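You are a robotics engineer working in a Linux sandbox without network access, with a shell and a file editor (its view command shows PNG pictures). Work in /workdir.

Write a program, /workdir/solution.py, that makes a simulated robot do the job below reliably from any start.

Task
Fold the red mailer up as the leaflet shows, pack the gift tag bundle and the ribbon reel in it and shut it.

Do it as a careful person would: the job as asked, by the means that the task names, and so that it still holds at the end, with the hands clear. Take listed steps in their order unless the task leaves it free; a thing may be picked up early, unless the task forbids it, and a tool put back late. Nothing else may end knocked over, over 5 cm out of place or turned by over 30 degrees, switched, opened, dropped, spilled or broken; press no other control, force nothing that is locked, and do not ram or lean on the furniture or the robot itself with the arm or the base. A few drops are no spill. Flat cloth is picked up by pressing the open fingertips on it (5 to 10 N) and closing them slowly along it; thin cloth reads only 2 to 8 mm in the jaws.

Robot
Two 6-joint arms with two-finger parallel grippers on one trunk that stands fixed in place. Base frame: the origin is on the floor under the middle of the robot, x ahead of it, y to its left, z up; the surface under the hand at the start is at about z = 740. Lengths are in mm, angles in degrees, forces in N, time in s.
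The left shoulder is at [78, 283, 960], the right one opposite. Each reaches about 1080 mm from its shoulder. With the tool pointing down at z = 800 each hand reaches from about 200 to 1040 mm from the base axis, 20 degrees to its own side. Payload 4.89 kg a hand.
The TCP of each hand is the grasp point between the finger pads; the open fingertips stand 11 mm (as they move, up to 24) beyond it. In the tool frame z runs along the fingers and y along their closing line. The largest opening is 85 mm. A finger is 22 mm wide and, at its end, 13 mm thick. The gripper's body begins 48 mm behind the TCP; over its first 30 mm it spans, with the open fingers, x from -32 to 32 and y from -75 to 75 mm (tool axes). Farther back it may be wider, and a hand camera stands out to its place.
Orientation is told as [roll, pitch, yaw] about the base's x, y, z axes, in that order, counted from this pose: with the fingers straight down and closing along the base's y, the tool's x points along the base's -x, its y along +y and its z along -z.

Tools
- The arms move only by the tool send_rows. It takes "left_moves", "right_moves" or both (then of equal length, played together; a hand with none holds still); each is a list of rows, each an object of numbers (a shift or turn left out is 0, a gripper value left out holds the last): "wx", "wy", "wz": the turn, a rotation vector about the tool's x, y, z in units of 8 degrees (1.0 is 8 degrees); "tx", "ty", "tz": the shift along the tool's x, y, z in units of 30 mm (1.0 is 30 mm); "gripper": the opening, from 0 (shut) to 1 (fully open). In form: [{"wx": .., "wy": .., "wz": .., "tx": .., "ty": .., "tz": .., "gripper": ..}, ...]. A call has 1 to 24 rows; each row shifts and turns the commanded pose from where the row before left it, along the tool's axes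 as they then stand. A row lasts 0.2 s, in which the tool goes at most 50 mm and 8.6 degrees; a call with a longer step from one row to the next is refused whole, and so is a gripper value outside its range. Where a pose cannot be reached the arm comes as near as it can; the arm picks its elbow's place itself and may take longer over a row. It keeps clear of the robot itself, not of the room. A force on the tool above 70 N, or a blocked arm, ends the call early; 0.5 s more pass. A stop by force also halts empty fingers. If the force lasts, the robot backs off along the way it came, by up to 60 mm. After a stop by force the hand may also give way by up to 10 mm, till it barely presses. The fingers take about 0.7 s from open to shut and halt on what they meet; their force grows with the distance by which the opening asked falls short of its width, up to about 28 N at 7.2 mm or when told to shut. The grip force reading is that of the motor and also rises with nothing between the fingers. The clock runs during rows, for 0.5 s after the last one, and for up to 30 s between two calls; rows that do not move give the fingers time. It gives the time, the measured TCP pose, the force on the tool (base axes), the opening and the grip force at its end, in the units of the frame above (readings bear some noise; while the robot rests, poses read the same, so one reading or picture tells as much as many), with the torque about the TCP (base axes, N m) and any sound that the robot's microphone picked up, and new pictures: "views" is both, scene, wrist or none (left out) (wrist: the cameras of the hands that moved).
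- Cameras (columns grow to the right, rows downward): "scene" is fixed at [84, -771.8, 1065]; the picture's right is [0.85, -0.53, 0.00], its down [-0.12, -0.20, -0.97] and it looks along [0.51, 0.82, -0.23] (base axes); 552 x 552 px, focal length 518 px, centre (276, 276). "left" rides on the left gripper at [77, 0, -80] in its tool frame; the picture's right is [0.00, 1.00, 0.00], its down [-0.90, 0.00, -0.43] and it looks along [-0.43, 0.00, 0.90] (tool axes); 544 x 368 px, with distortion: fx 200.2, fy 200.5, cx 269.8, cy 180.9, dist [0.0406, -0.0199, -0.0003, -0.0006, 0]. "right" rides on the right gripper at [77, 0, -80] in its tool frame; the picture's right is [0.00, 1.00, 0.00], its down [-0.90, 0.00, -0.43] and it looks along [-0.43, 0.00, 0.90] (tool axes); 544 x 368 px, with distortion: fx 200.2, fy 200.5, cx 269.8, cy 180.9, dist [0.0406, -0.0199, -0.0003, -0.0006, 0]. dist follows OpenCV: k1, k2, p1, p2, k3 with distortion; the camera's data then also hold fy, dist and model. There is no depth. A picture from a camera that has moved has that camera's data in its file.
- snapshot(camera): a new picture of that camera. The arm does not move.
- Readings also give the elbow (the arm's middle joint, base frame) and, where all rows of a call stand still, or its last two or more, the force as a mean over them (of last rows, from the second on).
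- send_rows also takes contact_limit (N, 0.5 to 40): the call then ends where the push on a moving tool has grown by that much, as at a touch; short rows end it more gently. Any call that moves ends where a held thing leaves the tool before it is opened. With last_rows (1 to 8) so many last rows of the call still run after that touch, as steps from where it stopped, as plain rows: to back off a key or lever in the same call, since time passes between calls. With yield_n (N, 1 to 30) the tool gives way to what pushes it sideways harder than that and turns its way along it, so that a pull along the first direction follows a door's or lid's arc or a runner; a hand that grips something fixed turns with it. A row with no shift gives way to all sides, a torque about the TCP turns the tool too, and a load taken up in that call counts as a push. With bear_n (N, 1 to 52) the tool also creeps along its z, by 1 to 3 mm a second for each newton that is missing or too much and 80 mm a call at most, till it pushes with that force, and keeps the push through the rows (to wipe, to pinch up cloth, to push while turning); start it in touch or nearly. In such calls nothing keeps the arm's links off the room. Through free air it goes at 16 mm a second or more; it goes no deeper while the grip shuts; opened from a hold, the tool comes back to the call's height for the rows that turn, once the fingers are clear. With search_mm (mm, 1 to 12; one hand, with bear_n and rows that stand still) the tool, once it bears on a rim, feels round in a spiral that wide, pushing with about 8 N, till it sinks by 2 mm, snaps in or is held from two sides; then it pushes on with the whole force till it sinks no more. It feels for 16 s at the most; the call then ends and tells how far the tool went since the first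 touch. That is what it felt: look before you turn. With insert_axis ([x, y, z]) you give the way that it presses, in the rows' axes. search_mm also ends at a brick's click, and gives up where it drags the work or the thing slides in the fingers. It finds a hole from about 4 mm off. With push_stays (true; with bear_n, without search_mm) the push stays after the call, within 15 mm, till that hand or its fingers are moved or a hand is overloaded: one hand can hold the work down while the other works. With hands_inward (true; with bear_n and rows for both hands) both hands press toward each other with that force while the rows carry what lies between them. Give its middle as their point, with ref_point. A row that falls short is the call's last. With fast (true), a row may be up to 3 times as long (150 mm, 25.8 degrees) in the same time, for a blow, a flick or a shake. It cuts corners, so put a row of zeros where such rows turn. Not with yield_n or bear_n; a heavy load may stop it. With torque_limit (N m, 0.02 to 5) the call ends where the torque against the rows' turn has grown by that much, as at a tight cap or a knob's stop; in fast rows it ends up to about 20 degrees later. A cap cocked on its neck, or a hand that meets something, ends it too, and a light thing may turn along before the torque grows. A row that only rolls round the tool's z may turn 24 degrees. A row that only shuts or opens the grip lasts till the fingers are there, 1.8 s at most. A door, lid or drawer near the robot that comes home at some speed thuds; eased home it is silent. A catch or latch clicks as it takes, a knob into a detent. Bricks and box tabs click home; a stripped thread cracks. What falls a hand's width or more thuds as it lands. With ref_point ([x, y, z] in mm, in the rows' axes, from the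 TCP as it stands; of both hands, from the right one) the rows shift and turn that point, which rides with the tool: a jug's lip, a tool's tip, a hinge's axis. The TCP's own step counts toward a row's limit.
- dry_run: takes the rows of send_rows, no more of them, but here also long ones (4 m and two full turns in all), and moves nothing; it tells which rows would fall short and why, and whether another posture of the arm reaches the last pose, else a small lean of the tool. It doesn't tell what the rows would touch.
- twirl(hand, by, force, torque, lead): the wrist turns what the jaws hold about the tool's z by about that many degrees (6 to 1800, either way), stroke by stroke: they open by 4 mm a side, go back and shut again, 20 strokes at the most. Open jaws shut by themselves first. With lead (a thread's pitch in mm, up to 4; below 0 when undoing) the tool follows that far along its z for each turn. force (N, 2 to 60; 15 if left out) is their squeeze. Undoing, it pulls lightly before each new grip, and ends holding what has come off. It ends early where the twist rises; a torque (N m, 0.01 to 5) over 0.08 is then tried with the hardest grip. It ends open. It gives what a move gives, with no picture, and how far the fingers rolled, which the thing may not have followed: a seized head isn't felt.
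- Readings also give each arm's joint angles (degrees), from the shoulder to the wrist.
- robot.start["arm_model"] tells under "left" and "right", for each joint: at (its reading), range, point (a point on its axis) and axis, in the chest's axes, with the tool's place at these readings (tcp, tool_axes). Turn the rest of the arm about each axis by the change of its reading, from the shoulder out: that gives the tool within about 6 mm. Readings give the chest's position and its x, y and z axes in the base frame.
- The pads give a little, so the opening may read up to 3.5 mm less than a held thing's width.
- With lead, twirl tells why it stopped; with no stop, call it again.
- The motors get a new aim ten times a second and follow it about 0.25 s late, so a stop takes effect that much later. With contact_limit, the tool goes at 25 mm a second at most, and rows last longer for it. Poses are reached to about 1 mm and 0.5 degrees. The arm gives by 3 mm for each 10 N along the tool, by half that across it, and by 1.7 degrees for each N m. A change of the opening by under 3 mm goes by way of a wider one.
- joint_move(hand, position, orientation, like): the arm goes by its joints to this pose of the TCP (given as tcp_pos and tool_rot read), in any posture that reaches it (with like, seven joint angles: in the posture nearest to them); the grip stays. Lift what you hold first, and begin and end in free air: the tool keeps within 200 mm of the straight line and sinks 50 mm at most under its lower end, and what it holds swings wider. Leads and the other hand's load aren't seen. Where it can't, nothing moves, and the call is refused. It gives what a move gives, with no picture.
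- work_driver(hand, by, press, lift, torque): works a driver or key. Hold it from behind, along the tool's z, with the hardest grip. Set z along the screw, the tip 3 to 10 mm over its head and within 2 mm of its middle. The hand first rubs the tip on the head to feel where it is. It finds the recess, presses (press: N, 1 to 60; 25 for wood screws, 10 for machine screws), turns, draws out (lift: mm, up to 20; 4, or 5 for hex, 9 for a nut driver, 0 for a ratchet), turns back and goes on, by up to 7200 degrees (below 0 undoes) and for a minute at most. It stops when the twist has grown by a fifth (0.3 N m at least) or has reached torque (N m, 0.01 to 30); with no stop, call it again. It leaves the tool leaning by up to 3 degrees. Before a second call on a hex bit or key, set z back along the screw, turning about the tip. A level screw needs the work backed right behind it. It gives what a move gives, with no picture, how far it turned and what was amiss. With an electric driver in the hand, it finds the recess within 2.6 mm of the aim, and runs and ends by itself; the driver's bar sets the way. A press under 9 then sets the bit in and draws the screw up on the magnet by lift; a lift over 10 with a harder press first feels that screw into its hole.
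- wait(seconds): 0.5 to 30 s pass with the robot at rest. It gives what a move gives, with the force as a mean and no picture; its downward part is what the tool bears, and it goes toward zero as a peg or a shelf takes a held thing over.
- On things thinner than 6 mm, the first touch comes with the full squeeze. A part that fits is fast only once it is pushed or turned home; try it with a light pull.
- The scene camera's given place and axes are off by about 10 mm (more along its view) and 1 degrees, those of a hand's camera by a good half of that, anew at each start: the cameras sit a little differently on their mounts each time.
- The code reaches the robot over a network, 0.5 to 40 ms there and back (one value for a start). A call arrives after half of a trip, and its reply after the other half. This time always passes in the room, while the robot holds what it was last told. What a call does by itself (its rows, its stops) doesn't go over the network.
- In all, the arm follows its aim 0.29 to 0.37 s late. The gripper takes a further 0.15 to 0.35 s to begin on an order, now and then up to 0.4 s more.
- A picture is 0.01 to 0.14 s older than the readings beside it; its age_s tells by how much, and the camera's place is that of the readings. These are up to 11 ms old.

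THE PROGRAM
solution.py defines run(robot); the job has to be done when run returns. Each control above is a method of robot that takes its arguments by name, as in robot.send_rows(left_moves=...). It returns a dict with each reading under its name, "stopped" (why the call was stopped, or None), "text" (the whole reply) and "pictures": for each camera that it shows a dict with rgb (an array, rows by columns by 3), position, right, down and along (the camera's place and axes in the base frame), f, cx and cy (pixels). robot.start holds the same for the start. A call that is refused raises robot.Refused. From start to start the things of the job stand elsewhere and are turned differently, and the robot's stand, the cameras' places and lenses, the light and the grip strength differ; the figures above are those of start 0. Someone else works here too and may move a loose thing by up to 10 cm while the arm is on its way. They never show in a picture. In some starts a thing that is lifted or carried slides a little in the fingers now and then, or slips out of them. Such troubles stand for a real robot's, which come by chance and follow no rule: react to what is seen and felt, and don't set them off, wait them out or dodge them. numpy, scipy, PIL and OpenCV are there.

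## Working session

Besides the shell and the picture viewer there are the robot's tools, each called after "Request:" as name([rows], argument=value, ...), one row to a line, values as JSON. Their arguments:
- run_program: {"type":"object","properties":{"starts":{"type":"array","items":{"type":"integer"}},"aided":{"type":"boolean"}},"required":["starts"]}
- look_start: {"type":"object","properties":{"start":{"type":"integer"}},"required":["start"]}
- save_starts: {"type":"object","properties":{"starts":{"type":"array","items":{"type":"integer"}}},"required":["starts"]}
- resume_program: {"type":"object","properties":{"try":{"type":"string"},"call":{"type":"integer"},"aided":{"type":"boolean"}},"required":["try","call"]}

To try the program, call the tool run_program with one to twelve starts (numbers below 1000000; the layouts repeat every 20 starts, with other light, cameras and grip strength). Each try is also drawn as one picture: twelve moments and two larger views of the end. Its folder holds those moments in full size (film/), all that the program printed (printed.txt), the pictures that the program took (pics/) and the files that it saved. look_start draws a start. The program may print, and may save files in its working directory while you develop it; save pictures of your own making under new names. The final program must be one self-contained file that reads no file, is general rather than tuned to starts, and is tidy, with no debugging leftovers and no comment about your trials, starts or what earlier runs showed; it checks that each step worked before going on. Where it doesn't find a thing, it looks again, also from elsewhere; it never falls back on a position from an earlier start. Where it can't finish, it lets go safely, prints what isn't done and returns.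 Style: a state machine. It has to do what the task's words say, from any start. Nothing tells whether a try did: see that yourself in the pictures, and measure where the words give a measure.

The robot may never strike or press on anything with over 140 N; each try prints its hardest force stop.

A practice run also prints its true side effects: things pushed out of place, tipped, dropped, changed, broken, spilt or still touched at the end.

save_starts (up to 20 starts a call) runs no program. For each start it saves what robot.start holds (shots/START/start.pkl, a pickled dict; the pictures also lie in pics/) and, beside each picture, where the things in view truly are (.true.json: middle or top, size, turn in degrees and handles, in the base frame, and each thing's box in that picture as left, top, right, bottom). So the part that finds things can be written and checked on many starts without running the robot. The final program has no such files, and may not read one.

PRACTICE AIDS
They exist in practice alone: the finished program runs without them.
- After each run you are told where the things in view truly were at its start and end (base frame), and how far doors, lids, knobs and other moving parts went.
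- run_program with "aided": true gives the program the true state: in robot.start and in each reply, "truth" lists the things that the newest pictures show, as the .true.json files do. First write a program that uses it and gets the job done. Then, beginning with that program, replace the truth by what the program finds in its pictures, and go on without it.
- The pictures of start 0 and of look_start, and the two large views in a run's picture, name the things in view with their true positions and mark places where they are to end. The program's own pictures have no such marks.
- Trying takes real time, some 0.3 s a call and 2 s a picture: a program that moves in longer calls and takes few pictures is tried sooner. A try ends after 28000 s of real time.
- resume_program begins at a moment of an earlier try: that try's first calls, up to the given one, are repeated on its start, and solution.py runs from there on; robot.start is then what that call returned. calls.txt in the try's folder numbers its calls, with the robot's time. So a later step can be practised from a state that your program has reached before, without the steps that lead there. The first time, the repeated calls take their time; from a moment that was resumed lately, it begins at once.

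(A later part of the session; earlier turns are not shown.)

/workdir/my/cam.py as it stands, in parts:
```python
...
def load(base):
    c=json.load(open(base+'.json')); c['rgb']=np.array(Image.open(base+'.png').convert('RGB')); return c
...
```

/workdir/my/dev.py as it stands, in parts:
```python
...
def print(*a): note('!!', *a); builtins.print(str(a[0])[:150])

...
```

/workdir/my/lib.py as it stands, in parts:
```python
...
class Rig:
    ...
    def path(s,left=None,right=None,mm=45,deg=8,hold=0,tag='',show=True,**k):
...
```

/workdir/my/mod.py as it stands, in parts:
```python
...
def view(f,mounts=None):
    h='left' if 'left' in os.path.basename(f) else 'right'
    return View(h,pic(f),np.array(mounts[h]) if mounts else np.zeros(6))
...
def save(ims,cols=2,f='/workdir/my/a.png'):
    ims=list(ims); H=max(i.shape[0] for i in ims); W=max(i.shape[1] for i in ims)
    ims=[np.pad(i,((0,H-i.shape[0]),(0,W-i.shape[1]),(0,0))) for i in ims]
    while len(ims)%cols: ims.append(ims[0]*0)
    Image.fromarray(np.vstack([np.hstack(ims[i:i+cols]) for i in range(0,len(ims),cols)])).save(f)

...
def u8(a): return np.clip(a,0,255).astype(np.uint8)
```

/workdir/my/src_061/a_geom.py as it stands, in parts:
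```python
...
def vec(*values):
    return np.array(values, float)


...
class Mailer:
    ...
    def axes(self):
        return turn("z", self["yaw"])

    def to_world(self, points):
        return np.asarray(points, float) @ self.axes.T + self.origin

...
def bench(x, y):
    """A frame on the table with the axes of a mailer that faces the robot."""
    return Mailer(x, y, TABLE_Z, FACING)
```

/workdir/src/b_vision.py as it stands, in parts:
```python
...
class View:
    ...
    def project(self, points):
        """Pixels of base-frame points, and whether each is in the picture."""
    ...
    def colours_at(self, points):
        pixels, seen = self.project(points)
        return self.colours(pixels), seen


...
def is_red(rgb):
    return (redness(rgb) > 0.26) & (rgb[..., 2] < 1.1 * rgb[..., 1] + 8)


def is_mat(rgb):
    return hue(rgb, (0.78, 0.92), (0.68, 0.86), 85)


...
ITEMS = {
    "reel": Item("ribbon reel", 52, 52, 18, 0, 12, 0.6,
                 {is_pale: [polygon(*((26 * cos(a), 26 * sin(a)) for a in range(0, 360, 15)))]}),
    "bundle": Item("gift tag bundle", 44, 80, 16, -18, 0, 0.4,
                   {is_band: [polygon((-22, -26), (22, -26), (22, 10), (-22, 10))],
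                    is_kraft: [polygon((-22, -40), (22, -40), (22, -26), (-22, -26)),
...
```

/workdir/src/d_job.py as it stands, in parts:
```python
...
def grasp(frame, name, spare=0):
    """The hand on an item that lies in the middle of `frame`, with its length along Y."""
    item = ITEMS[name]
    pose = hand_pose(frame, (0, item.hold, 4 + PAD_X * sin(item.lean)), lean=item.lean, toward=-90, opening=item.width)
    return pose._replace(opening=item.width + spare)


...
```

```bash
cd /workdir; cat b.py; echo ------; cat my/dev.py; echo ------; cat my/mod.py; echo -----; cat my/t9.py; echo ----; cat my/mock.py; echo ----; cat my/x.py; echo ---; cat S2 S L
```

```text
#!/usr/bin/env python3
"""b.py final | b.py [stop=S] [from=RUN_startN:CALL] [extra=file]"""
import sys,glob,pickle,base64
src=''.join(open(f).read() for f in sorted(glob.glob('/workdir/src/[a-z]_*.py')))
a=dict((x.split('=',1)+[True])[:2] for x in sys.argv[1:])
if 'final' not in a:
    saved=''
    if 'from' in a:
        r,n=a['from'].split(':'); d=glob.glob(f'/workdir/runs/{r}*')[0]
        S=[s for s in pickle.load(open(d+'/states.pkl','rb')) if s[1]==int(n)][0]
        saved=base64.b64encode(S[2]).decode(); print('resume',d.split('/')[-1],S[:2])
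    if 'extra' in a: src+='\n'+open(a['extra']).read()
    src+=f"\nSTOP={a.get('stop')!r}\nSAVED={saved!r}\n"+open('/workdir/my/dev.py').read()
compile(src,'s','exec'); open('/workdir/solution.py','w').write(src)
------


# ================================================================= dev harness
import base64, pickle, sys, zlib, builtins, traceback, time as _time
_LINES = []


def note(*a): _LINES.append(' '.join(map(str, a)))


def print(*a): note('!!', *a); builtins.print(str(a[0])[:150])

np.set_printoptions(precision=1, suppress=True, linewidth=220)


def _ab(n):
    return ''.join(w[0] for w in n.split()).upper() if ' ' in n else n


_NAMES = {'front wall': 'front', 'back wall': 'back', 'lid': 'lid', 'tuck flap': 'flap'}
for _h in HANDS:
    _NAMES.update({f'{_h} front ear': f'{_h} front ear', f'{_h} back ear': f'{_h} back ear', f'{_h} outer wall': f'{_h} outer',
                   f'{_h} wall top': f'{_h} top', f'{_h} inner wall': f'{_h} inner', f'{_h} lid wing': f'{_h} wing'})


class Proxy:
    def __init__(s, robot, n=0):
        s.r, s.start, s.Refused, s.n = robot, robot.start, robot.Refused, n
        s.T, s.ang, s.shown, s.m, s.job, s.fresh = {}, {}, {}, None, None, set()
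        s.take(robot.start)

    def take(s, rd):
        s.fresh = set()
        for t in rd.get('truth') or []:
            n = t['name'].replace('red mailer ', '')
            s.T[n] = t
            s.fresh.add(n)
            if n in _NAMES: s.ang[_NAMES[n]] = t['now']
        if 'red mailer' in s.T:
            t = s.T['red mailer']
            x, y, yaw = *t['centre'][:2], t['yaw']
            A, B = [(0, 0)], [t['centre'][:2]]
            for n, p in (('front wall', (0, -WALL_Y)), ('back wall', (0, WALL_Y)), ('left outer wall', (-SIDE_X, 0)), ('right outer wall', (SIDE_X, 0))):
                if n in s.fresh: A.append(p); B.append(s.T[n]['pivot'][:2])
            R = turn('z', yaw)[:2, :2]
            x, y = (np.array(B) - np.array(A) @ R.T).mean(0)
            f = Mailer(x, y, TABLE_Z, yaw)
            for part, key, y0, z0 in (('lid', 'back', WALL_Y, .8), ('left back ear', 'back', WALL_Y, .8), ('right back ear', 'back', WALL_Y, .8), ('left front ear', 'front', -WALL_Y, .8), ('right front ear', 'front', -WALL_Y, .8)):
                if part in s.fresh and key + ' wall' not in s.fresh:
                    ax = vec(*s.T[part]['axis']) @ f.axes
                    q = f.to_local(s.T[part]['pivot'])
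                    if part == 'lid': s.ang[key] = np.degrees(np.arctan2(q[2] - z0, q[1] - y0))
                    else:
                        ax = ax * (1 if 'left' in part else -1)
                        s.ang[key] = np.degrees(np.arctan2(ax[2] * np.sign(y0), ax[1]))
                    s.fresh.add(key + ' wall')
            s.m = f.but(s.ang)

    def news(s):
        o = ''
        for k, v in s.ang.items():
            if abs(v - s.shown.get(k, 0)) > 1.5: o += f' {_ab(k)}={v:.0f}'; s.shown[k] = v
        for n, k in (('red mailer', 'M'), ('gift tag bundle', 'BUN'), ('ribbon reel', 'REEL'), ('mailer leaflet', 'LEAF')):
            if n in s.T:
                t = s.T[n]; v = np.array([*t['centre'], t['yaw'], t['tilt']])
                if np.abs(v - s.shown.get(k, 0)).max() > 1.1: o += f" {k}{v.astype(int).tolist()}"; s.shown[k] = v
        return o

    def __getattr__(s, name):
        def call(**k):
            rd = getattr(s.r, name)(**k)
            if name == 'dry_run': return rd
            s.n += 1; s.take(rd)
            f = sys._getframe(1); who = []
            while f and len(who) < 9:
                if f.f_code.co_name not in ('move', 'go', 'call', '<listcomp>', '<dictcomp>', 'run', 'picture', 'step', 'step_', '<module>', '<lambda>', '<genexpr>'): who.append(f.f_code.co_name)
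                if f.f_code.co_name in ('run', 'step_'): break
                f = f.f_back
            m = s.m or (s.job and s.job.mailer) or bench(0, 0)
            o = f"#{s.n} {rd.get('time', 0):.0f}s {'<'.join(who[:2])}"
            for h in HANDS:
                if name == 'wait' or f'{h}_moves' in k:
                    ax = Rotation.from_euler('xyz', rd[f'{h}_tool_rot'], degrees=True).as_matrix() @ DOWN
                    tip = m.to_local(tip_of(Pose(vec(*rd[f'{h}_tcp_pos']), ax, rd[f'{h}_opening'])))
                    F = vec(*rd.get(f'{h}_mean force', rd[f'{h}_force'])) @ m.axes
                    o += f" {h[0].upper()}({tip[0]:.0f},{tip[1]:.0f},{tip[2]:.1f})o{rd[f'{h}_opening']:.0f}"
                    if np.linalg.norm(F) > 1.3: o += f" F({F[0]:.1f},{F[1]:.1f},{F[2]:.1f})"
            if rd.get('stopped'): o += ' STOP' + ('' if 'changed by as much' in rd['stopped'] else ':' + rd['stopped'][:110])
            for l in rd['text'].split('\n'):
                if any(w in l for w in ('sound', 'short', 'heard', 'click')) and 'stopped' not in l: o += ' [' + l[:140] + ']'
            news = s.news()
            if name != 'snapshot' or news: note(o + news)
            return rd
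        return call


def diff(job):
    m, t = job.mailer, job.arms.robot.m
    if t is None: return f"est {m.origin} {m['yaw']:.1f} " + ' '.join(f'{_ab(k)}={m[k]:.0f}' for k in list(PANELS)[1:] if abs(m[k]) > 3)
    d = t.to_local(m.origin)
    return f"err({d[0]:.1f},{d[1]:.1f},{wrap(m['yaw'] - t['yaw']):.1f}) " + ' '.join(
        f'{_ab(k)}:{m[k]:.0f}/{t[k]:.0f}' for k in list(PANELS)[1:] if abs(m[k] - t[k]) > 4)


_locate, _step, _run, _init, _find_item = Job.locate, Job.step, run, Job.__init__, find_item
LOG, STATES, P = [], [], []


def locate(self, views, creases=()):
    p, before, r = self.arms.robot, self.mailer, None
    try:
        r = _locate(self, views, creases)
        return r
    finally:
        note(f'   locate #{p.n} moved {r and round(r, 1)} share {red_share(views, self.mailer):.2f} {stray_share(views, self.mailer):.2f}', diff(self))
        LOG.append(dict(n=p.n, before=before.state, after=self.mailer.state, truth=p.m and p.m.state, mounts=dict(self.mounts), creases=list(creases),
                        views=[(v.hand, dict(v.picture)) for v in views]))


def find_item(views, name, *a):
    f, t = _find_item(views, name, *a), P[0].T.get(ITEMS[name].title)
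    note(f'   find {name}', f and f.origin[:2], f and round(f['yaw']), 'err', f and t and (f.origin - t['centre'])[:2], f and t and name == 'bundle' and round(wrap(2 * (f['yaw'] - t['yaw'] + 90)) / 2))
    return f


def pack_job(job):
    t = job.table
    return dict(mounts=job.mounts, mailer=job.mailer and job.mailer.state, items={k: v and v.state for k, v in job.items.items()},
                table=t and (t.edge, t.back, np.minimum(t.room, 250).astype(np.uint8), t.foot),
                rest={k: v for k, v in job.__dict__.items() if k not in ('arms', 'mounts', 'mailer', 'items', 'table')})


def init(self, p):
    _init(self, p); p.job = self
    if SAVED:
        sv = pickle.loads(zlib.decompress(base64.b64decode(SAVED))); d = sv['job']; M = lambda s: s and Mailer(0, 0, 0, 0).but(s)
        self.__dict__.update(d['rest'], mounts=d['mounts'], mailer=M(d['mailer']), items={k: M(v) for k, v in d['items'].items()})
        if d['table']:
            t = self.table = Table.__new__(Table); t.edge, t.back, t.room, t.foot = (*d["table"], None)[:4]; t.room = t.room.astype(float); t.ground = Ground(*WHOLE_TABLE, 4, TABLE_Z)
        self.arms.aim = {h: Pose(*v) for h, v in sv['aim'].items()}; self.arms.pressing = sv['pressing'] if isinstance(sv['pressing'], dict) else dict.fromkeys(sv['pressing'], 22)
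        p.n = sv['n']; p.ang = {**sv['ang'], **p.ang}; p.T = {**sv['T'], **p.T}; p.take(p.start); p.news()


class Halt(Exception): pass


def step_(job, *state):
    p = job.arms.robot
    STATES.append((' '.join(state), p.n, zlib.compress(pickle.dumps(dict(n=p.n, job=pack_job(job), aim={h: tuple(v) for h, v in job.arms.aim.items()},
                                                               pressing=dict(job.arms.pressing), ang=dict(p.ang), T=dict(p.T))))))
    note(f'== {" ".join(state)} at call {p.n}')
    if state[0] == STOP: raise Halt
    _step(job, *state)
    if state[0] in ('survey', 'free_mailer'): note("   table", job.table.edge, job.table.foot is not None and job.table.foot[:, :2].round().tolist(), diff(job), job.mounts)


Job.locate, Job.step, Job.__init__ = locate, step_, init


def run(robot):
    p = Proxy(robot); P[:] = [p]
    for x in (_LINES, LOG, STATES): x.clear()
    try:
        HOOK(p) if 'HOOK' in globals() else None
        _run(p)
    except Halt:
        pass
    except Exception:
        print(traceback.format_exc()[-150:]); note(traceback.format_exc())
    pickle.dump(STATES, open('states.pkl', 'wb'))
    pickle.dump(LOG[-12:], open('log.pkl', 'wb'))
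    if p.m: note('TRUE', ' '.join(f'{_ab(k)}={v:.0f}' for k, v in p.ang.items() if abs(v) > 1))
    open('log.txt', 'w').write('\n'.join(_LINES) + '\n')
------
import glob,os,sys,json
import numpy as np
from PIL import Image
np.set_printoptions(precision=2,suppress=True,linewidth=200)
exec(compile(''.join(open(f).read() for f in sorted(glob.glob('/workdir/src/[a-d]_*.py'))),'src','exec'))
def pic(base):
    base=base[:-4] if base.endswith('.png') else base
    c=json.load(open(base+'.json')); c['rgb']=np.array(Image.open(base+'.png').convert('RGB')); return c
def view(f,mounts=None):
    h='left' if 'left' in os.path.basename(f) else 'right'
    return View(h,pic(f),np.array(mounts[h]) if mounts else np.zeros(6))
def overlay(v,m,s=2):
    im=cv2.resize(np.clip(v.rgb,0,255).astype(np.uint8),None,fx=s,fy=s,interpolation=cv2.INTER_CUBIC)
    p,ok=v.project(edges(m)[0])
    for q in p[ok]: cv2.circle(im,tuple(np.round((q+.5)*s-.5).astype(int).tolist()),1,(0,255,255),-1)
    return im
def save(ims,cols=2,f='/workdir/my/a.png'):
    ims=list(ims); H=max(i.shape[0] for i in ims); W=max(i.shape[1] for i in ims)
    ims=[np.pad(i,((0,H-i.shape[0]),(0,W-i.shape[1]),(0,0))) for i in ims]
    while len(ims)%cols: ims.append(ims[0]*0)
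    Image.fromarray(np.vstack([np.hstack(ims[i:i+cols]) for i in range(0,len(ims),cols)])).save(f)

def truth(s):
    T={}
    for f in glob.glob(f'/workdir/shots/{s%20}/pics/*.true.json'):
        d=json.load(open(f)); d=d if isinstance(d,list) else d.get('things') or d.get('truth')
        T.update({t['name']:t for t in d})
    return T
def u8(a): return np.clip(a,0,255).astype(np.uint8)
-----
exec(open('/workdir/my/mod.py').read()); exec(open('my/mock.py').read())
for n in map(int,sys.argv[1:]): mock(n)
----
exec(open('/workdir/my/check.py').read()); exec(open('/workdir/my/layouts.py').read())
import sys
EDGE=dict(zip(range(10),(442,346,394,442,394,294,442,494,294,446))); BACK=dict(zip(range(10),(426,378,422,490,462,434,462,414,454,442)))
EDGE.update({10:366,11:370,12:350,13:394,14:394,15:446,16:438,17:438,18:350,19:422})
class MArms(Arms):
    def __init__(s,job):
        s.job=job; s.aim={'left':Pose(vec(560,351,982),DOWN,85.),'right':Pose(vec(559,-46,1057),DOWN,85.)}; s.pressing={}; s.sounds=''; s.laden=None
        s.q={h:ik(h,s.aim[h])[0] for h in HANDS}; s.C={h:cloud(h,s.aim[h],s.q[h]) for h in HANDS}; s.bad={}; s.o={}
    def pose(s,h): return s.aim[h]
    def opening(s,h): return s.o.get(h,2)
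    def force(s,h): return -5*s.job.fr.axes[:,1] if hasattr(s.job,'fr') else vec(0,0,20.*(h in s.pressing))
    def sync(s,h): pass
    def wait(s,t): pass
    def feel(s,h,shift,limit=0,step=0):
        d=min(-shift[2],max(0,tip_of(s.aim[h])[2]-740)); s.move({h:raised(s.aim[h],-d)})
    def note(s,k,v,extra=''):
        f=sys._getframe(2)
        while f.f_code.co_name in('move','go','travel','grip','feel','ease_off','press'): f=f.f_back
        k=f'{s.job.st}/{f.f_code.co_name}:{k}'
        if k not in s.bad or v<s.bad[k][0]: s.bad[k]=(v,extra)
    def move(s,paths,step=45,spin=8,hold=0,**o):
        P=s.plan(paths,max(step,45),max(spin,16)); s.sounds+='click'
        for i in range(1,len(next(iter(P.values())))):
            for h in P:
                p=P[h][i]; s.aim[h]=p; q,e=ik(h,p,s.q[h]); s.q[h]=q; s.C[h]=c=cloud(h,p,q)
                if e>1: s.note(h[0]+'IK',-e)
                if margin(h,q)<8: s.note(h[0]+'lim',margin(h,q),np.round(q).astype(int).tolist())
                if min(abs(q[4]),180-abs(q[4]))<20: s.note(h[0]+'sing',min(abs(q[4]),180-abs(q[4])))
                g=leaf_gap(c,s.job.table.back)
                if g[0]<25 and abs(p.position[1])<330: s.note(h[0]+'leaf',g[0],g[1])
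                low=(c[0][:,2]-c[0][:,3])[-60:].min()-740
                if low<50: s.note(h[0]+'low',low)
                tr=(np.linalg.norm(c[0][:,:2],axis=1)-c[0][:,3]).min()
                if tr<0: s.note(h[0]+'trunk',tr)
            g=arm_gap(*s.C.values())
            if g[0]<20: s.note('ARMS',g[0],g[1])
class T: pass
class MJob(Job):
    def views(s,hands=HANDS): return [None]*len(hands)
    def locate(s,v,c=()): return 0
    def sight(s,hand,name,spot): s.travel({hand: hand_pose(spot, (0, 50, 110), opening=WIDEST)}); return spot
    def pick(s,h,name): s.arms.o={h:ITEMS[name].width for h in HANDS}; s.cur=s.items[name]; return super().pick(h,name)
    def map_table(s,v): pass
    def set_down(s,h,n,g): super().set_down(h,n,g); s.arms.o={}; s.cur=Mailer(*(tip_of(g._replace(opening=44))[:2]),740,-90)
    def push_reel(s): super().push_reel(); s.cur=Mailer(*s.mailer.to_world((*REEL_PLACE,0)),-90)
    def pry(s,h,f,l,b): s.fr=f; super().pry(h,f,l,b); del s.fr; return True
    def hold_box(s):
        try: super().hold_box()
        except Trouble: pass
def mock(n,pose=None,until=None,edge=None,table=None):
    global find_item
    j=MJob.__new__(MJob); x,y,yaw=pose or LAY[n]; j.mailer=Mailer(x,y,740,yaw); j.locked=set(); j.swept=set(); j.lid_pressed=False; j.packed=set(); j.doubted=[]; j.st='survey'
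    find_item=lambda *a: j.cur
    t=j.table=T(); t.edge=edge or EDGE[n]; t.back=t.edge+BACK.get(n,400); t.ground=Ground(*WHOLE_TABLE,4,740); X,Y,_=np.moveaxis(t.ground.points,-1,0)
    Tr=truth(n); j.items={k:Mailer(*Tr[i.title]['centre'][:2],740,FACING+(wrap(2*Tr[i.title]['yaw'])/2 if k=='bundle' else 0)) for k,i in ITEMS.items()}
    t.room=t.ground.depth((X>t.edge)&(X<t.back)&(Y>min(-360,j.items['reel']['y']-30))&(Y<max(390,j.items['bundle']['y']+50)))
    t.snag=lambda m: None
    if table: j.table=table
    j.arms=MArms(j); j.overview(); frame=bench(*j.mailer.to_world((0,50,0))[:2])
    for x,y,camera,lean in ((125,-10,-90,10),(110,-20,-10,0)): j.arms.go({hand: hand_pose(frame,(x*s,y,160),heading(hand,camera),lean,90,WIDEST) for hand,s in SIDE.items()})
    o=''
    for i in range(30):
        st=j.next_state()
        if not st or st[0]==until: break
        j.st=st[0]+(st[1][0] if len(st)>1 else ''); j.step(*st)
        if st[0]=='clear_away': o+=f" {st[1]}>{j.items[st[1]].origin[:2].round().astype(int).tolist()}"
    print(n,LAY[n] if not pose else pose,o,'|',' '.join(f'{k}={v:.0f}{e}' for k,(v,e) in j.arms.bad.items()),flush=True)
----
def free_mailer(self):
    arms = self.arms
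    m, foot = self.mailer.but({"front": 86}), self.table.snag(self.mailer)
    keeper, puller, s = "left", "right", 1
    pose = clasp(m, "front", (10 * s, -WALL_Y - 10), -90 + 20 * s, 1, 35)
    stop = hand_pose(foot, (0, -3, 11), lean=20, toward=heading(keeper, 0), offset=(-PAD_X, 0))
    self.stand_aside(keeper)
    self.pinch(puller, pose)
    self.travel({keeper: [raised(stop, 35), stop]})
    back = -foot.axes[:, 1]
    for i in range(16):
        arms.move({puller: shifted(arms.aim[puller], 3 * back)}, hold=3)
        if abs(arms.force(puller) @ back) > 50: break
    arms.wait(3); arms.wait(10)
    for i in range(3):
        for x in (15, -15):
            arms.move({puller: shifted(arms.aim[puller], x * foot.axes[:, 0])}, step=5, hold=2)
    for z in (10, 10, -20):
        arms.move({puller: raised(arms.aim[puller], z)}, step=5, hold=2)
    arms.wait(2)
    self.views()
    raise Halt
Job.free_mailer = free_mailer
---
#!/bin/bash
# S2 RUN: troubles, repeated states and end state for each start
for d in runs/${1}*; do echo "--- $d $(grep -E '^#' $d/log.txt | tail -1 | cut -d' ' -f1,2) repeats: $(grep '^==' $d/log.txt | sed -E 's/^== (.*) at call.*/\1/' | sort | uniq -d | tr '\n' ',')"; grep -B1 -E '^!!' $d/log.txt | grep -E '^(!!|#)' | grep -v withdraw | cut -c1-${2:-150} | head -${3:-8}; grep TRUE $d/log.txt; done
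#!/bin/bash
# S RUN: one short summary for each start
for d in runs/${1}*; do echo "--- $d"; grep -E '^(==|!!|TRUE)' $d/log.txt | sed -E 's/^== (.*) at call /\1@/; s/ (l|r)(eft|ight)@/_\1@/' | tr '\n' ' ' | cut -c1-${2:-900}; echo; done
#!/bin/bash
# L RUN_startN [first call] [last call]: print part of the log
d=$(ls -d runs/${1}* | tail -1); awk -v a=${2:-0} -v b=${3:-99999} '{if (match($0,/^#[0-9]+/)) n=substr($0,2,RLENGTH-1)+0} n>=a && n<=b' $d/log.txt | cut -c1-200
```

```bash
cd /workdir; ls runs | tail -30; ls runs/063_start112/ ; ls runs/063_start112/pics | head -30; ./L 063_start112 280 380 | head -90; cat runs/063_start112/pics/$(ls runs/063_start112/pics | grep left.json | tail -1)
```

```text
061_start80
061_start85
061_start87
061_start91
061_start92
061_start95
062_start100
062_start101
062_start102
062_start103
062_start104
062_start105
062_start106
062_start107
062_start108
062_start109
062_start110
062_start111
063_start107
063_start109
063_start110
063_start111
063_start112
063_start113
063_start114
063_start115
063_start116
063_start117
063_start118
063_start119
calls.txt
film
film.png
log.pkl
log.txt
pics
printed.txt
solution.py
states.pkl
000_left.json
000_left.png
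000_right.json
000_right.png
000_scene.json
000_scene.png
002_left.json
002_left.png
003_right.json
003_right.png
006_left.json
006_left.png
007_right.json
007_right.png
009_left.json
009_left.png
010_right.json
010_right.png
013_left.json
013_left.png
014_right.json
014_right.png
019_left.json
019_left.png
021_left.json
021_left.png
032_left.json
032_left.png
036_left.json
036_left.png
#280 643s travel<inspect L(-114,86,245.3)o85 R(121,-3,245.5)o85 F(0.8,0.9,0.8)
#281 645s travel<inspect L(-119,89,243.6)o85 R(124,-7,243.2)o85
   locate #283 moved 3.7 share 0.97 0.01 err(-0.3,0.6,-0.1) lid:6/1
== fold_wing left at call 283
#284 651s travel<stand_aside L(-328,-4,179.4)o85
#285 656s travel<approach R(80,70,204.3)o50
   locate #287 moved 1.2 share 0.96 0.00 err(0.3,0.5,0.4) lid:6/1
#288 659s approach<pinch R(40,65,148.3)o50
#289 660s grip<shut_on_card R(39,64,145.9)o2 M[425, 2, 741, -88, 0]
#290 665s travel<sweep L(-105,90,118.9)o0 BUN[428, 15, 750, 1, 0]
#291 671s sweep<fold_wing L(-62,30,118.6)o0 LW=135
#292 672s sweep<fold_wing L(-46,40,118.4)o0 LW=162
#293 679s wait<sweep L(-46,40,118.3)o0 R(38,63,145.9)o2
#294 681s sweep<fold_wing L(-103,12,172.5)o0 LW=96
#295 683s grip<let_go R(39,63,147.4)o40
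#296 684s let_go<fold_wing R(80,66,203.1)o40
#297 689s travel<inspect L(-118,91,242.0)o85 R(125,-4,244.0)o85
   locate #299 moved 3.4 share 0.97 0.01 err(-0.1,0.5,-0.3) lid:6/1
== crease_flap at call 299
#300 693s travel<approach L(-101,1,88.1)o55
   locate #302 moved 1.1 share 0.98 0.01 err(0.2,0.9,0.2) lid:6/1
#303 696s approach<hold_box L(-87,-0,61.0)o55
#304 697s press<hold_box L(-86,1,55.0)o57 F(-0.5,-1.1,17.1)
#305 701s travel<crease_flap R(1,67,174.8)o50
#306 703s grip<shut_on_card R(0,68,171.9)o2 flap=2
#307 708s crease_flap R(-0,105,145.0)o2 F(0.6,-3.3,0.8) flap=97 lid=-31 M[428, 3, 741, -88, 0] REEL[450, -36, 752, -24, 0]
#308 709s crease_flap R(0,106,142.7)o2 F(1.2,-1.5,0.3) flap=101
#309 713s wait<crease_flap L(-87,-1,54.8)o57 F(-0.7,-0.6,20.8) R(-1,106,142.7)o2 F(0.3,-2.3,-0.1)
#310 716s crease_flap R(-1,93,160.6)o2 F(0.7,1.4,3.4) flap=57 lid=-19 BUN[430, 16, 750, 1, 0]
#311 718s grip<let_go R(-1,92,160.2)o30 F(0.7,0.6,1.1) lid=-16
#312 719s let_go<crease_flap R(-2,66,203.9)o30
== lower_lid at call 312
#313 723s travel<lower_lid R(10,122,121.0)o24
#314 729s lower_lid R(11,-18,91.3)o24 lid=66 back=92
#315 731s lower_lid R(11,-18,91.3)o24
#316 734s lower_lid R(11,50,175.4)o24 lid=37
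   locate #318 moved 0.4 share 0.99 0.00 err(-0.2,-0.5,0.2) 
== tuck_flap at call 318
#319 739s travel<tuck_flap R(0,-25,176.7)o38
#320 744s tuck_flap R(0,-27,109.4)o38 F(1.5,-1.6,1.0) flap=94 lid=50
#321 751s tuck_flap R(-1,-38,62.8)o38 lid=85
#322 753s tuck_flap R(-0,-38,62.7)o38
#323 758s tuck_flap R(-0,-38,171.4)o38
   locate #325 moved 1.9 share 0.98 0.00 err(0.8,-0.1,-0.3) 
== press_lid at call 325
#326 762s travel<press_lid R(11,85,44.2)o24
#327 765s press_lid R(12,62,46.3)o24 F(0.8,2.5,0.0)
#328 769s press_lid R(12,-26,110.8)o36
#329 771s press_lid R(11,-25,63.2)o36
#330 773s feel<press_lid R(11,-25,56.1)o36 F(0.0,0.6,1.3) flap=88 lid=91
#331 794s wait<press_lid L(-88,-0,54.6)o57 F(-0.3,-0.1,20.4) R(11,-25,56.1)o36 F(0.1,0.5,1.7)
#332 797s press_lid R(12,-25,110.2)o36
#333 802s wait<press_lid L(-88,0,54.5)o57 F(-0.2,-0.7,21.4) R(12,-25,110.1)o36
#334 804s ease_off<travel L(-88,-1,59.6)o55 STOP:stopped in row 5 (left hand): the held thing left the tool; the commanded pose is now the measured one
#335 804s ease_off<travel L(-88,-0,66.2)o55
#336 808s travel<inspect L(-117,92,129.9)o85 R(126,-3,130.3)o85
   locate #338 moved 1.7 share 0.98 0.00 err(0.3,0.4,0.3) 
#339 811s withdraw L(-117,92,129.9)o85
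#340 813s withdraw R(126,-3,130.3)o85
#341 815s withdraw L(-127,96,245.7)o85
#342 817s withdraw R(134,-10,244.8)o85
!! The mailer is packed and shut.
TRUE flap=88 RI=92 lid=91 RT=87 LW=96 RFE=89 RW=94 RO=90 back=91 LBE=90 RBE=90 front=86 LO=90 LT=87 LFE=90 LI=93
{"position": [556.5, 204.1, 946.8], "right": [0.9072, -0.4206, -0.0006], "down": [-0.3426, -0.7399, 0.5788], "along": [-0.2439, -0.5249, -0.8154], "f": 200.2, "cx": 269.8, "cy": 180.9, "fy": 200.5, "dist": [0.0406, -0.0199, -0.0003, -0.0006, 0], "model": "radial", "age_s": 0.12}
```

```bash
cd /workdir; ./L 063_start112 215 275 | head -70; sed -n 240,262p runs/063_start112/calls.txt | cut -c1-200
```

```text
#215 507s click_tab<roll_side L(-79,31,19.9)o6 M[423, -1, 745, -89, 1]
#216 508s grip<click_tab L(-78,32,20.3)o26 M[423, -1, 741, -88, 0]
#217 510s click_tab<roll_side L(-78,-18,69.1)o26 R(63,-57,76.6)o35
#218 515s travel<inspect L(-117,93,244.1)o85 R(125,-4,243.9)o85
   locate #220 moved 1.2 share 0.98 0.01 err(-0.1,0.6,-0.6) lid:4/0 LT:95/87
== pack reel at call 220
#221 521s travel<stand_aside L(-331,3,180.0)o85
#222 524s travel<sight R(339,47,110.2)o85
   find reel [ 433. -339.] -90 err [1. 1.] False
#224 526s pick<put_in R(338,-4,43.8)o79
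   find reel [ 432. -340.] -90 err [0. 0.] False
#226 528s pick<put_in R(338,-6,12.4)o79
#227 530s grip<pick R(338,-4,5.4)o52
   locate #228 moved 1.4 share 0.96 0.00 err(0.0,-0.2,-1.1) lid:4/0
#229 534s travel<carry R(2,21,77.8)o52 REEL[446, -2, 821, -24, 0]
   locate #231 moved 1.5 share 0.99 0.00 err(-0.0,0.4,-0.4) lid:4/0
#232 536s travel<carry R(3,21,76.3)o52
#233 542s set_down<put_in R(4,21,7.3)o52 STOP REEL[446, -3, 751, -23, 0]
#234 544s set_down<put_in R(4,21,8.6)o58
#235 546s set_down<put_in R(4,20,88.0)o58
#236 548s travel<look_in_box R(1,40,245.1)o85
   locate #238 moved 1.4 share 0.98 0.00 err(-0.1,1.4,-0.1) lid:4/0
   find reel [447.   -3.5] -90 err [ 1.  -0.5] False
#239 551s travel<stand_aside L(-330,2,180.2)o85
#240 555s travel<push_reel R(87,-2,20.5)o0
#241 559s travel<push_reel L(-38,27,29.9)o0
#242 561s push_reel<pack L(-39,23,8.1)o0
#243 564s push_reel<pack L(-1,23,91.1)o0 REEL[446, -39, 751, -24, 0]
#244 565s push_reel<pack R(161,-0,19.8)o0
#245 568s travel<look_in_box L(0,40,246.3)o85
   locate #247 moved 2.6 share 0.99 0.00 err(-0.8,0.9,0.5) lid:4/0
   find reel [446.5 -37.7] -90 err [0.5 1.3] False
== pack bundle at call 247
#248 572s travel<stand_aside R(330,-15,180.8)o85
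#249 576s travel<sight L(-339,23,110.5)o85
   find bundle [388.5 340.5] -90 err [-0.5  0.5] 0
#251 579s pick<put_in L(-341,-46,41.5)o70
   find bundle [387.5 341. ] -90 err [-1.5  1. ] 0
#253 581s pick<put_in L(-342,-47,7.7)o70
#254 583s grip<pick L(-342,-47,2.1)o44 BUN[389, 342, 748, 0, 0]
   locate #255 moved 1.0 share 0.95 0.00 err(-0.5,0.7,0.7) lid:4/0
#256 587s travel<carry L(-14,-15,78.9)o44 BUN[427, 15, 825, 1, 0]
   locate #258 moved 0.8 share 0.98 0.00 err(-0.2,0.9,0.5) lid:4/0
#259 589s travel<carry L(-13,-15,75.4)o44 BUN[426, 14, 821, 1, 0]
#260 595s set_down<put_in L(-13,-16,5.8)o44 BUN[426, 14, 751, 1, 0]
#261 596s set_down<put_in L(-13,-16,4.1)o44 F(-1.2,1.0,-0.4) STOP
#262 598s set_down<put_in L(-10,-16,5.1)o50 M[423, 3, 741, -89, 0] BUN[426, 16, 750, 1, 0] REEL[445, -37, 751, -25, 0]
#263 599s set_down<put_in L(-10,-15,85.1)o50 F(-0.0,-0.7,1.1)
#264 602s travel<look_in_box L(3,41,244.7)o85
   locate #266 moved 4.4 share 0.98 0.00 err(-0.7,0.5,-0.2) lid:4/0
   find bundle [426.4  17.2] -90 err [0.4 1.2] -1
== fold_wing right at call 266
#267 605s travel<stand_aside R(333,-15,180.0)o85
#268 609s travel<approach L(-80,73,204.7)o50
   locate #270 moved 2.8 share 0.95 0.00 err(-0.0,-1.8,0.2) lid:4/0
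#271 612s approach<pinch L(-40,66,148.3)o50
#272 614s grip<shut_on_card L(-38,65,145.7)o2
#273 618s travel<sweep R(103,93,118.2)o0
#274 624s sweep<fold_wing R(61,30,119.3)o0 RW=134
#275 626s sweep<fold_wing R(46,39,119.2)o0 RW=159
240 555.3 s send_rows
241 559.3 s send_rows
242 561.0 s send_rows
243 564.1 s send_rows
244 565.1 s send_rows
245 567.6 s send_rows
246 567.6 s snapshot
247 567.7 s snapshot
248 572.4 s send_rows
249 575.8 s send_rows
250 575.9 s snapshot
251 578.7 s send_rows
252 578.7 s snapshot
253 581.3 s send_rows
254 582.8 s send_rows
255 582.8 s snapshot
256 586.9 s send_rows
257 586.9 s snapshot
258 587.0 s snapshot
259 589.4 s send_rows
260 594.9 s send_rows
261 595.9 s send_rows
262 597.8 s send_rows
```

```bash
cd /workdir; cat > my/t33.py <<'EOF'
exec(open('/workdir/my/mod.py').read())
import re
C=np.array([[0,1,0],[-0.9,0,-0.43],[-0.43,0,0.9]]).T; u,_,vt=np.linalg.svd(C); C=u@vt
ims=[]
for d in sorted(glob.glob('runs/06[123]*')):
    L=open(d+'/log.txt').read().split('\n') if os.path.exists(d+'/log.txt') else None
    if L is None: continue
    name=None
    for i,l in enumerate(L):
        m=re.match(r'== pack (\w+)',l)
        if m: name=m[1]
        elif l.startswith('=='): name=None
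        m=re.match(r'#(\d+) \S+ travel<carry ([LR])\(',l)
        if name and m and L[i+1].startswith('   locate'):
            h='left' if m[2]=='L' else 'right'; n=int(m[1])+(1 if h=='left' else 2)
            f=f'{d}/pics/{n:03d}_{h}.png'
            if not os.path.exists(f): continue
            v=view(f); axes=v.axes@C.T; pos=v.position-axes@vec(77,0,-80)
            item,frame=ITEMS[name],bench(0,0); held=grasp(frame,name)
            end=frame.to_world([(x,item.length/2-18,item.height) for x in range(-12,13,3)])
            P=pos+(end-held.position)@held.axes@axes.T
            rgb,_=v.colours_at(P); s=(is_mat(rgb)|is_red(rgb)).mean()
            print(d[5:],name,h[0],round(s,2),end=' | ')
            if len(ims)<12 and (s>0 or int(d[-1])%4==0):
                im=u8(v.rgb).copy()
                for q in v.project(P)[0]: cv2.circle(im,tuple(np.round(q).astype(int).tolist()),1,(0,0,255),-1)
                ims.append(im[60:330,130:410])
save(ims,4)
EOF
python3 my/t33.py
```

```text
063_start110 bundle l 0.56 | 063_start116 bundle l 0.33 | 
```

```bash
cd /workdir; ls runs/063_start112/pics | grep png | tr '\n' ' '; echo; ls runs/062_start111/pics | grep png | tr '\n' ' '; echo; cat runs/063_start112/printed.txt | head
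```

```text
000_left.png 000_right.png 000_scene.png 002_left.png 003_right.png 006_left.png 007_right.png 009_left.png 010_right.png 013_left.png 014_right.png 019_left.png 021_left.png 032_left.png 036_left.png 037_right.png 054_left.png 055_right.png 059_left.png 060_right.png 068_left.png 069_right.png 073_left.png 074_right.png 088_left.png 089_right.png 094_left.png 095_right.png 118_left.png 119_right.png 122_left.png 123_right.png 141_left.png 142_right.png 144_left.png 145_right.png 163_left.png 164_right.png 166_left.png 167_right.png 172_left.png 173_right.png 216_left.png 217_right.png 219_left.png 220_right.png 224_left.png 225_right.png 259_left.png 260_right.png 263_right.png 265_right.png 268_left.png 271_left.png 272_right.png 278_left.png 279_right.png 288_left.png 289_right.png 292_left.png 294_left.png 297_right.png 299_left.png 300_right.png 308_left.png 309_right.png 312_left.png 313_right.png 326_left.png 327_right.png 330_left.png 331_right.png 343_left.png 344_right.png 346_left.png 347_right.png 363_left.png 364_right.png 371_left.png 372_right.png 385_left.png 386_right.png 
000_left.png 000_right.png 000_scene.png 002_left.png 003_right.png 006_left.png 007_right.png 009_left.png 010_right.png 013_left.png 014_right.png 018_left.png 020_left.png 031_left.png 035_left.png 036_right.png 053_left.png 054_right.png 058_left.png 059_right.png 069_left.png 070_right.png 074_left.png 075_right.png 087_left.png 088_right.png 093_left.png 094_right.png 118_left.png 119_right.png 122_left.png 123_right.png 141_left.png 142_right.png 144_left.png 145_right.png 163_left.png 164_right.png 166_left.png 167_right.png 172_left.png 173_right.png 212_left.png 213_right.png 215_left.png 216_right.png 221_left.png 222_right.png 257_left.png 258_right.png 261_right.png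 263_right.png 266_left.png 269_left.png 270_right.png 277_left.png 278_right.png 287_left.png 288_right.png 291_left.png 293_left.png 296_right.png 298_left.png 299_right.png 310_left.png 311_right.png 313_left.png 314_right.png 316_left.png 317_right.png 320_left.png 321_right.png 330_left.png 331_right.png 334_right.png 341_left.png 342_right.png 344_left.png 345_right.png 348_left.png 349_right.png 351_left.png 352_right.png 354_left.png 355_right.png 357_left.png 358_right.png 360_left.png 361_right.png 364_left.png 366_left.png 369_right.png 372_left.png 373_right.png 380_left.png 381_right.png 386_left.png 387_right.png 389_left.png 390_right.png 392_left.png 393_right.png 400_left.png 401_right.png 403_left.png 404_right.png 406_left.png 407_right.png 413_left.png 414_right.png 416_left.png 417_right.png 420_left.png 421_right.png 427_left.png 428_right.png 430_left.png 431_right.png 433_left.png 434_right.png 440_left.png 441_right.png 443_left.png 444_right.png 447_left.png 448_right.png 
The mailer is packed and shut.
```

View /workdir/my/a.png

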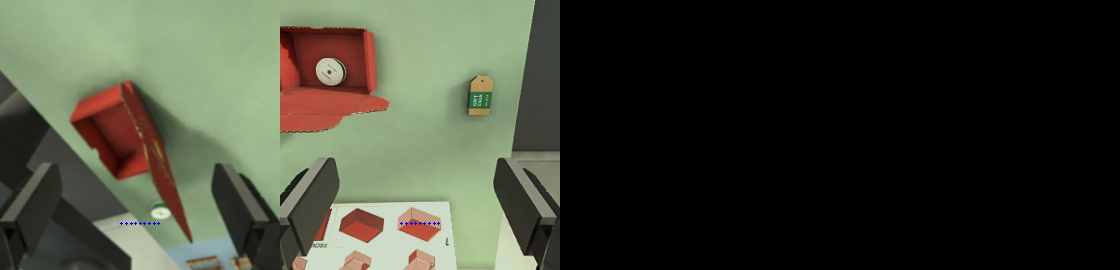

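```bash
cd /workdir; cat > my/t33.py <<'EOF'
exec(open('/workdir/my/mod.py').read())
import re
C=np.array([[0,1,0],[-0.9,0,-0.43],[-0.43,0,0.9]]).T; u,_,vt=np.linalg.svd(C); C=u@vt
def snaps(d):
    n=[int(l.split()[0]) for l in open(d+'/calls.txt') if 'snapshot' in l]
    p=[f for f in sorted(glob.glob(d+'/pics/*.png')) if not os.path.basename(f).startswith('000')]
    return dict(zip(n,p))
ims=[];cnt=Counter()
for d in sorted(glob.glob('runs/06[123]*')):
    L=open(d+'/log.txt').read().split('\n') if os.path.exists(d+'/log.txt') else None
    if L is None: continue
    name=None; S=snaps(d)
    for i,l in enumerate(L):
        m=re.match(r'== pack (\w+)',l)
        if m: name=m[1]
        elif l.startswith('=='): name=None
        m=re.match(r'#(\d+) \S+ travel<carry ([LR])\(',l)
        if name and m and L[i+1].startswith('   locate'):
            h='left' if m[2]=='L' else 'right'; f=S[int(m[1])+(1 if h=='left' else 2)]
            v=view(f); axes=v.axes@C.T; pos=v.position-axes@vec(77,0,-80)
            item,frame=ITEMS[name],bench(0,0); held=grasp(frame,name)
            end=frame.to_world([(x,item.length/2-18,item.height) for x in range(-12,13,3)])
            P=pos+(end-held.position)@held.axes@axes.T
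            rgb,_=v.colours_at(P); s=(is_mat(rgb)|is_red(rgb)).mean()
            print(d[5:],name,h[0],round(s,2),end=' | ')
            cnt[name]+=1
            if len(ims)<12 and (s>0 or cnt[name]%5==0):
                im=u8(v.rgb).copy()
                for q in v.project(P)[0]: cv2.circle(im,tuple(np.round(q).astype(int).tolist()),1,(0,0,255),-1)
                ims.append(im[100:368,130:410])
save(ims,4)
EOF
python3 my/t33.py
```

```text
061_start64 reel r 0.0 | 061_start64 bundle l 0.11 | 061_start68 reel r 0.0 | 061_start68 bundle l 0.0 | 061_start80 reel r 0.0 | 061_start80 bundle l 0.0 | 061_start85 reel r 0.0 | 061_start85 bundle l 0.0 | 061_start87 reel r 0.0 | 061_start87 bundle l 0.0 | 061_start91 reel r 0.0 | 061_start91 bundle l 0.0 | 061_start92 reel r 0.0 | 061_start92 bundle l 0.0 | 061_start95 reel r 0.0 | 061_start95 bundle l 0.0 | 063_start107 reel r 0.0 | 063_start107 bundle l 0.0 | 063_start109 reel r 0.0 | 063_start109 bundle l 0.33 | 063_start110 reel r 0.11 | 063_start110 bundle l 0.44 | 063_start111 reel r 0.0 | 063_start111 bundle l 0.0 | 063_start112 reel r 0.0 | 063_start112 bundle l 0.0 | 063_start113 reel r 0.0 | 063_start113 bundle l 0.0 | 063_start114 reel r 0.0 | 063_start114 bundle l 0.44 | 063_start115 reel r 0.0 | 063_start115 bundle l 0.0 | 063_start116 reel r 0.0 | 063_start116 bundle l 0.0 | 063_start117 reel r 0.0 | 063_start117 bundle l 0.0 | 063_start118 reel r 0.0 | 063_start118 bundle l 0.0 | 063_start119 reel r 0.0 | 063_start119 bundle l 0.0 | 
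```

View /workdir/my/a.png

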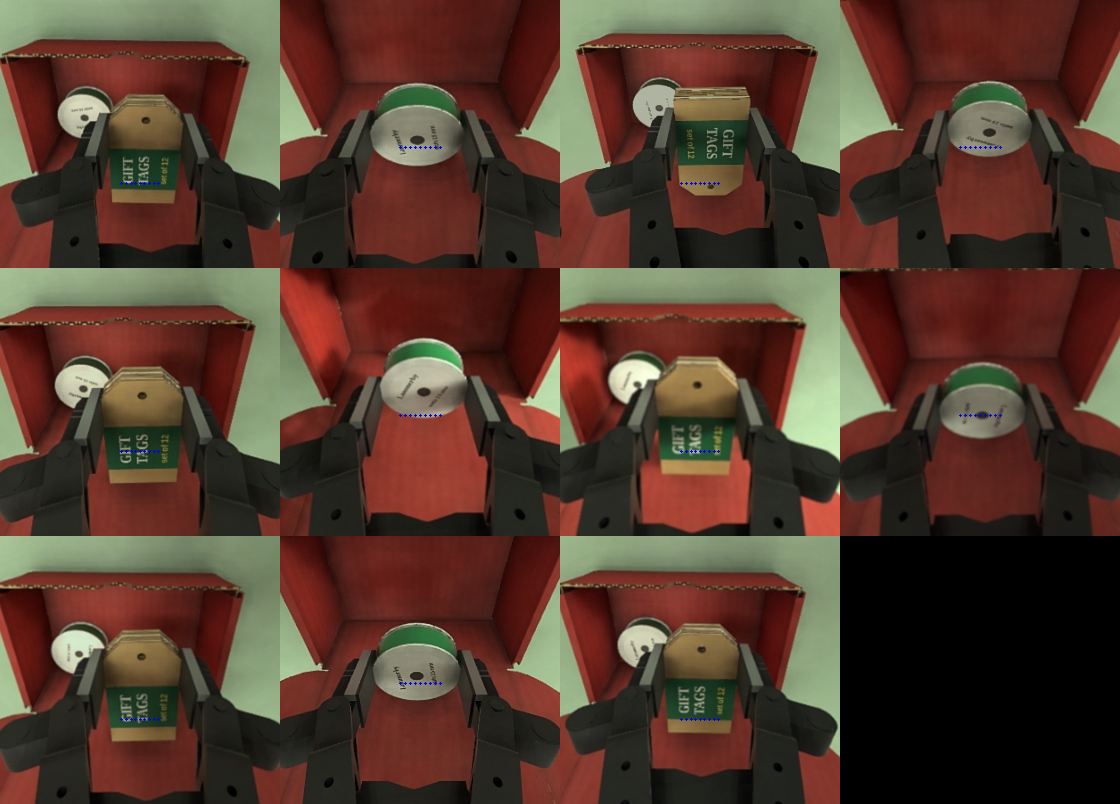

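```bash
cd /workdir; cat > my/t33.py <<'EOF'
exec(open('/workdir/my/mod.py').read())
import re,pickle,zlib
C=np.array([[0,1,0],[-0.9,0,-0.43],[-0.43,0,0.9]]).T; u,_,vt=np.linalg.svd(C); C=u@vt
def snaps(d):
    n=[int(l.split()[0]) for l in open(d+'/calls.txt') if 'snapshot' in l]
    p=[f for f in sorted(glob.glob(d+'/pics/*.png')) if not os.path.basename(f).startswith('000')]
    return dict(zip(n,p))
ims=[];cnt=Counter()
def test(f,name,mounts=None,show=False):
    v=view(f); axes=v.axes@C.T; pos=v.position-axes@vec(77,0,-80)
    if mounts: v=view(f,mounts)
    item,frame=ITEMS[name],bench(0,0); held=grasp(frame,name)
    end=frame.to_world([(x,y-1.3*item.hold,item.height) for x in range(-12,13,3) for y in range(-6,7,3)])
    P=pos+(end-held.position)@held.axes@axes.T
    rgb,_=v.colours_at(P); s=(is_mat(rgb)|is_red(rgb)).mean()
    if len(ims)<12 and (s>0.15 or show):
        im=u8(v.rgb).copy()
        for q in v.project(P)[0]: cv2.circle(im,tuple(np.round(q).astype(int).tolist()),1,(0,0,255),-1)
        ims.append(im[100:368,130:410])
    return round(s,2)
print(test('runs/062_start111/pics/298_left.png','bundle',show=True),test('runs/062_start100/pics/367_left.png','bundle',show=True))
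for d in sorted(glob.glob('runs/0[56]*')):
    L=open(d+'/log.txt').read().split('\n') if os.path.exists(d+'/log.txt') else None
    if L is None or d<'runs/055': continue
    name=None; S=snaps(d); M=pickle.loads(zlib.decompress(pickle.load(open(d+'/states.pkl','rb'))[-1][2]))['job']['mounts']
    for i,l in enumerate(L):
        m=re.match(r'== pack (\w+)',l)
        if m: name=m[1]
        elif l.startswith('=='): name=None
        m=re.match(r'#(\d+) \S+ travel<carry ([LR])\(',l)
        if name and m and L[i+1].startswith('   locate'):
            h='left' if m[2]=='L' else 'right'; f=S.get(int(m[1])+(1 if h=='left' else 2))
            if f and h in f: print(d[5:8]+d[14:],name[0],test(f,name,M,'063_start110' in d),end=' | ')
save(ims,4)
EOF
python3 my/t33.py
```

```text
1.0 0.04
06064 r 0.0 | 06087 r 0.0 | 06091 r 0.0 | 06092 r 0.0 | 06095 r 0.0 | 06164 r 0.0 | 06164 b 0.13 | 06168 r 0.0 | 06168 b 0.0 | 06180 r 0.0 | 06180 b 0.04 | 06185 r 0.0 | 06185 b 0.0 | 06187 r 0.0 | 06187 b 0.0 | 06191 r 0.0 | 06191 b 0.0 | 06192 r 0.0 | 06192 b 0.0 | 06195 r 0.0 | 06195 b 0.09 | 063107 r 0.0 | 063107 b 0.0 | 063109 r 0.0 | 063109 b 0.09 | 063110 r 0.0 | 063110 b 0.11 | 063111 r 0.0 | 063111 b 0.0 | 063112 r 0.0 | 063112 b 0.0 | 063113 r 0.0 | 063113 b 0.13 | 063114 r 0.0 | 063114 b 0.09 | 063115 r 0.0 | 063115 b 0.13 | 063116 r 0.0 | 063116 b 0.0 | 063117 r 0.0 | 063117 b 0.0 | 063118 r 0.0 | 063118 b 0.0 | 063119 r 0.0 | 063119 b 0.11 | 
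```

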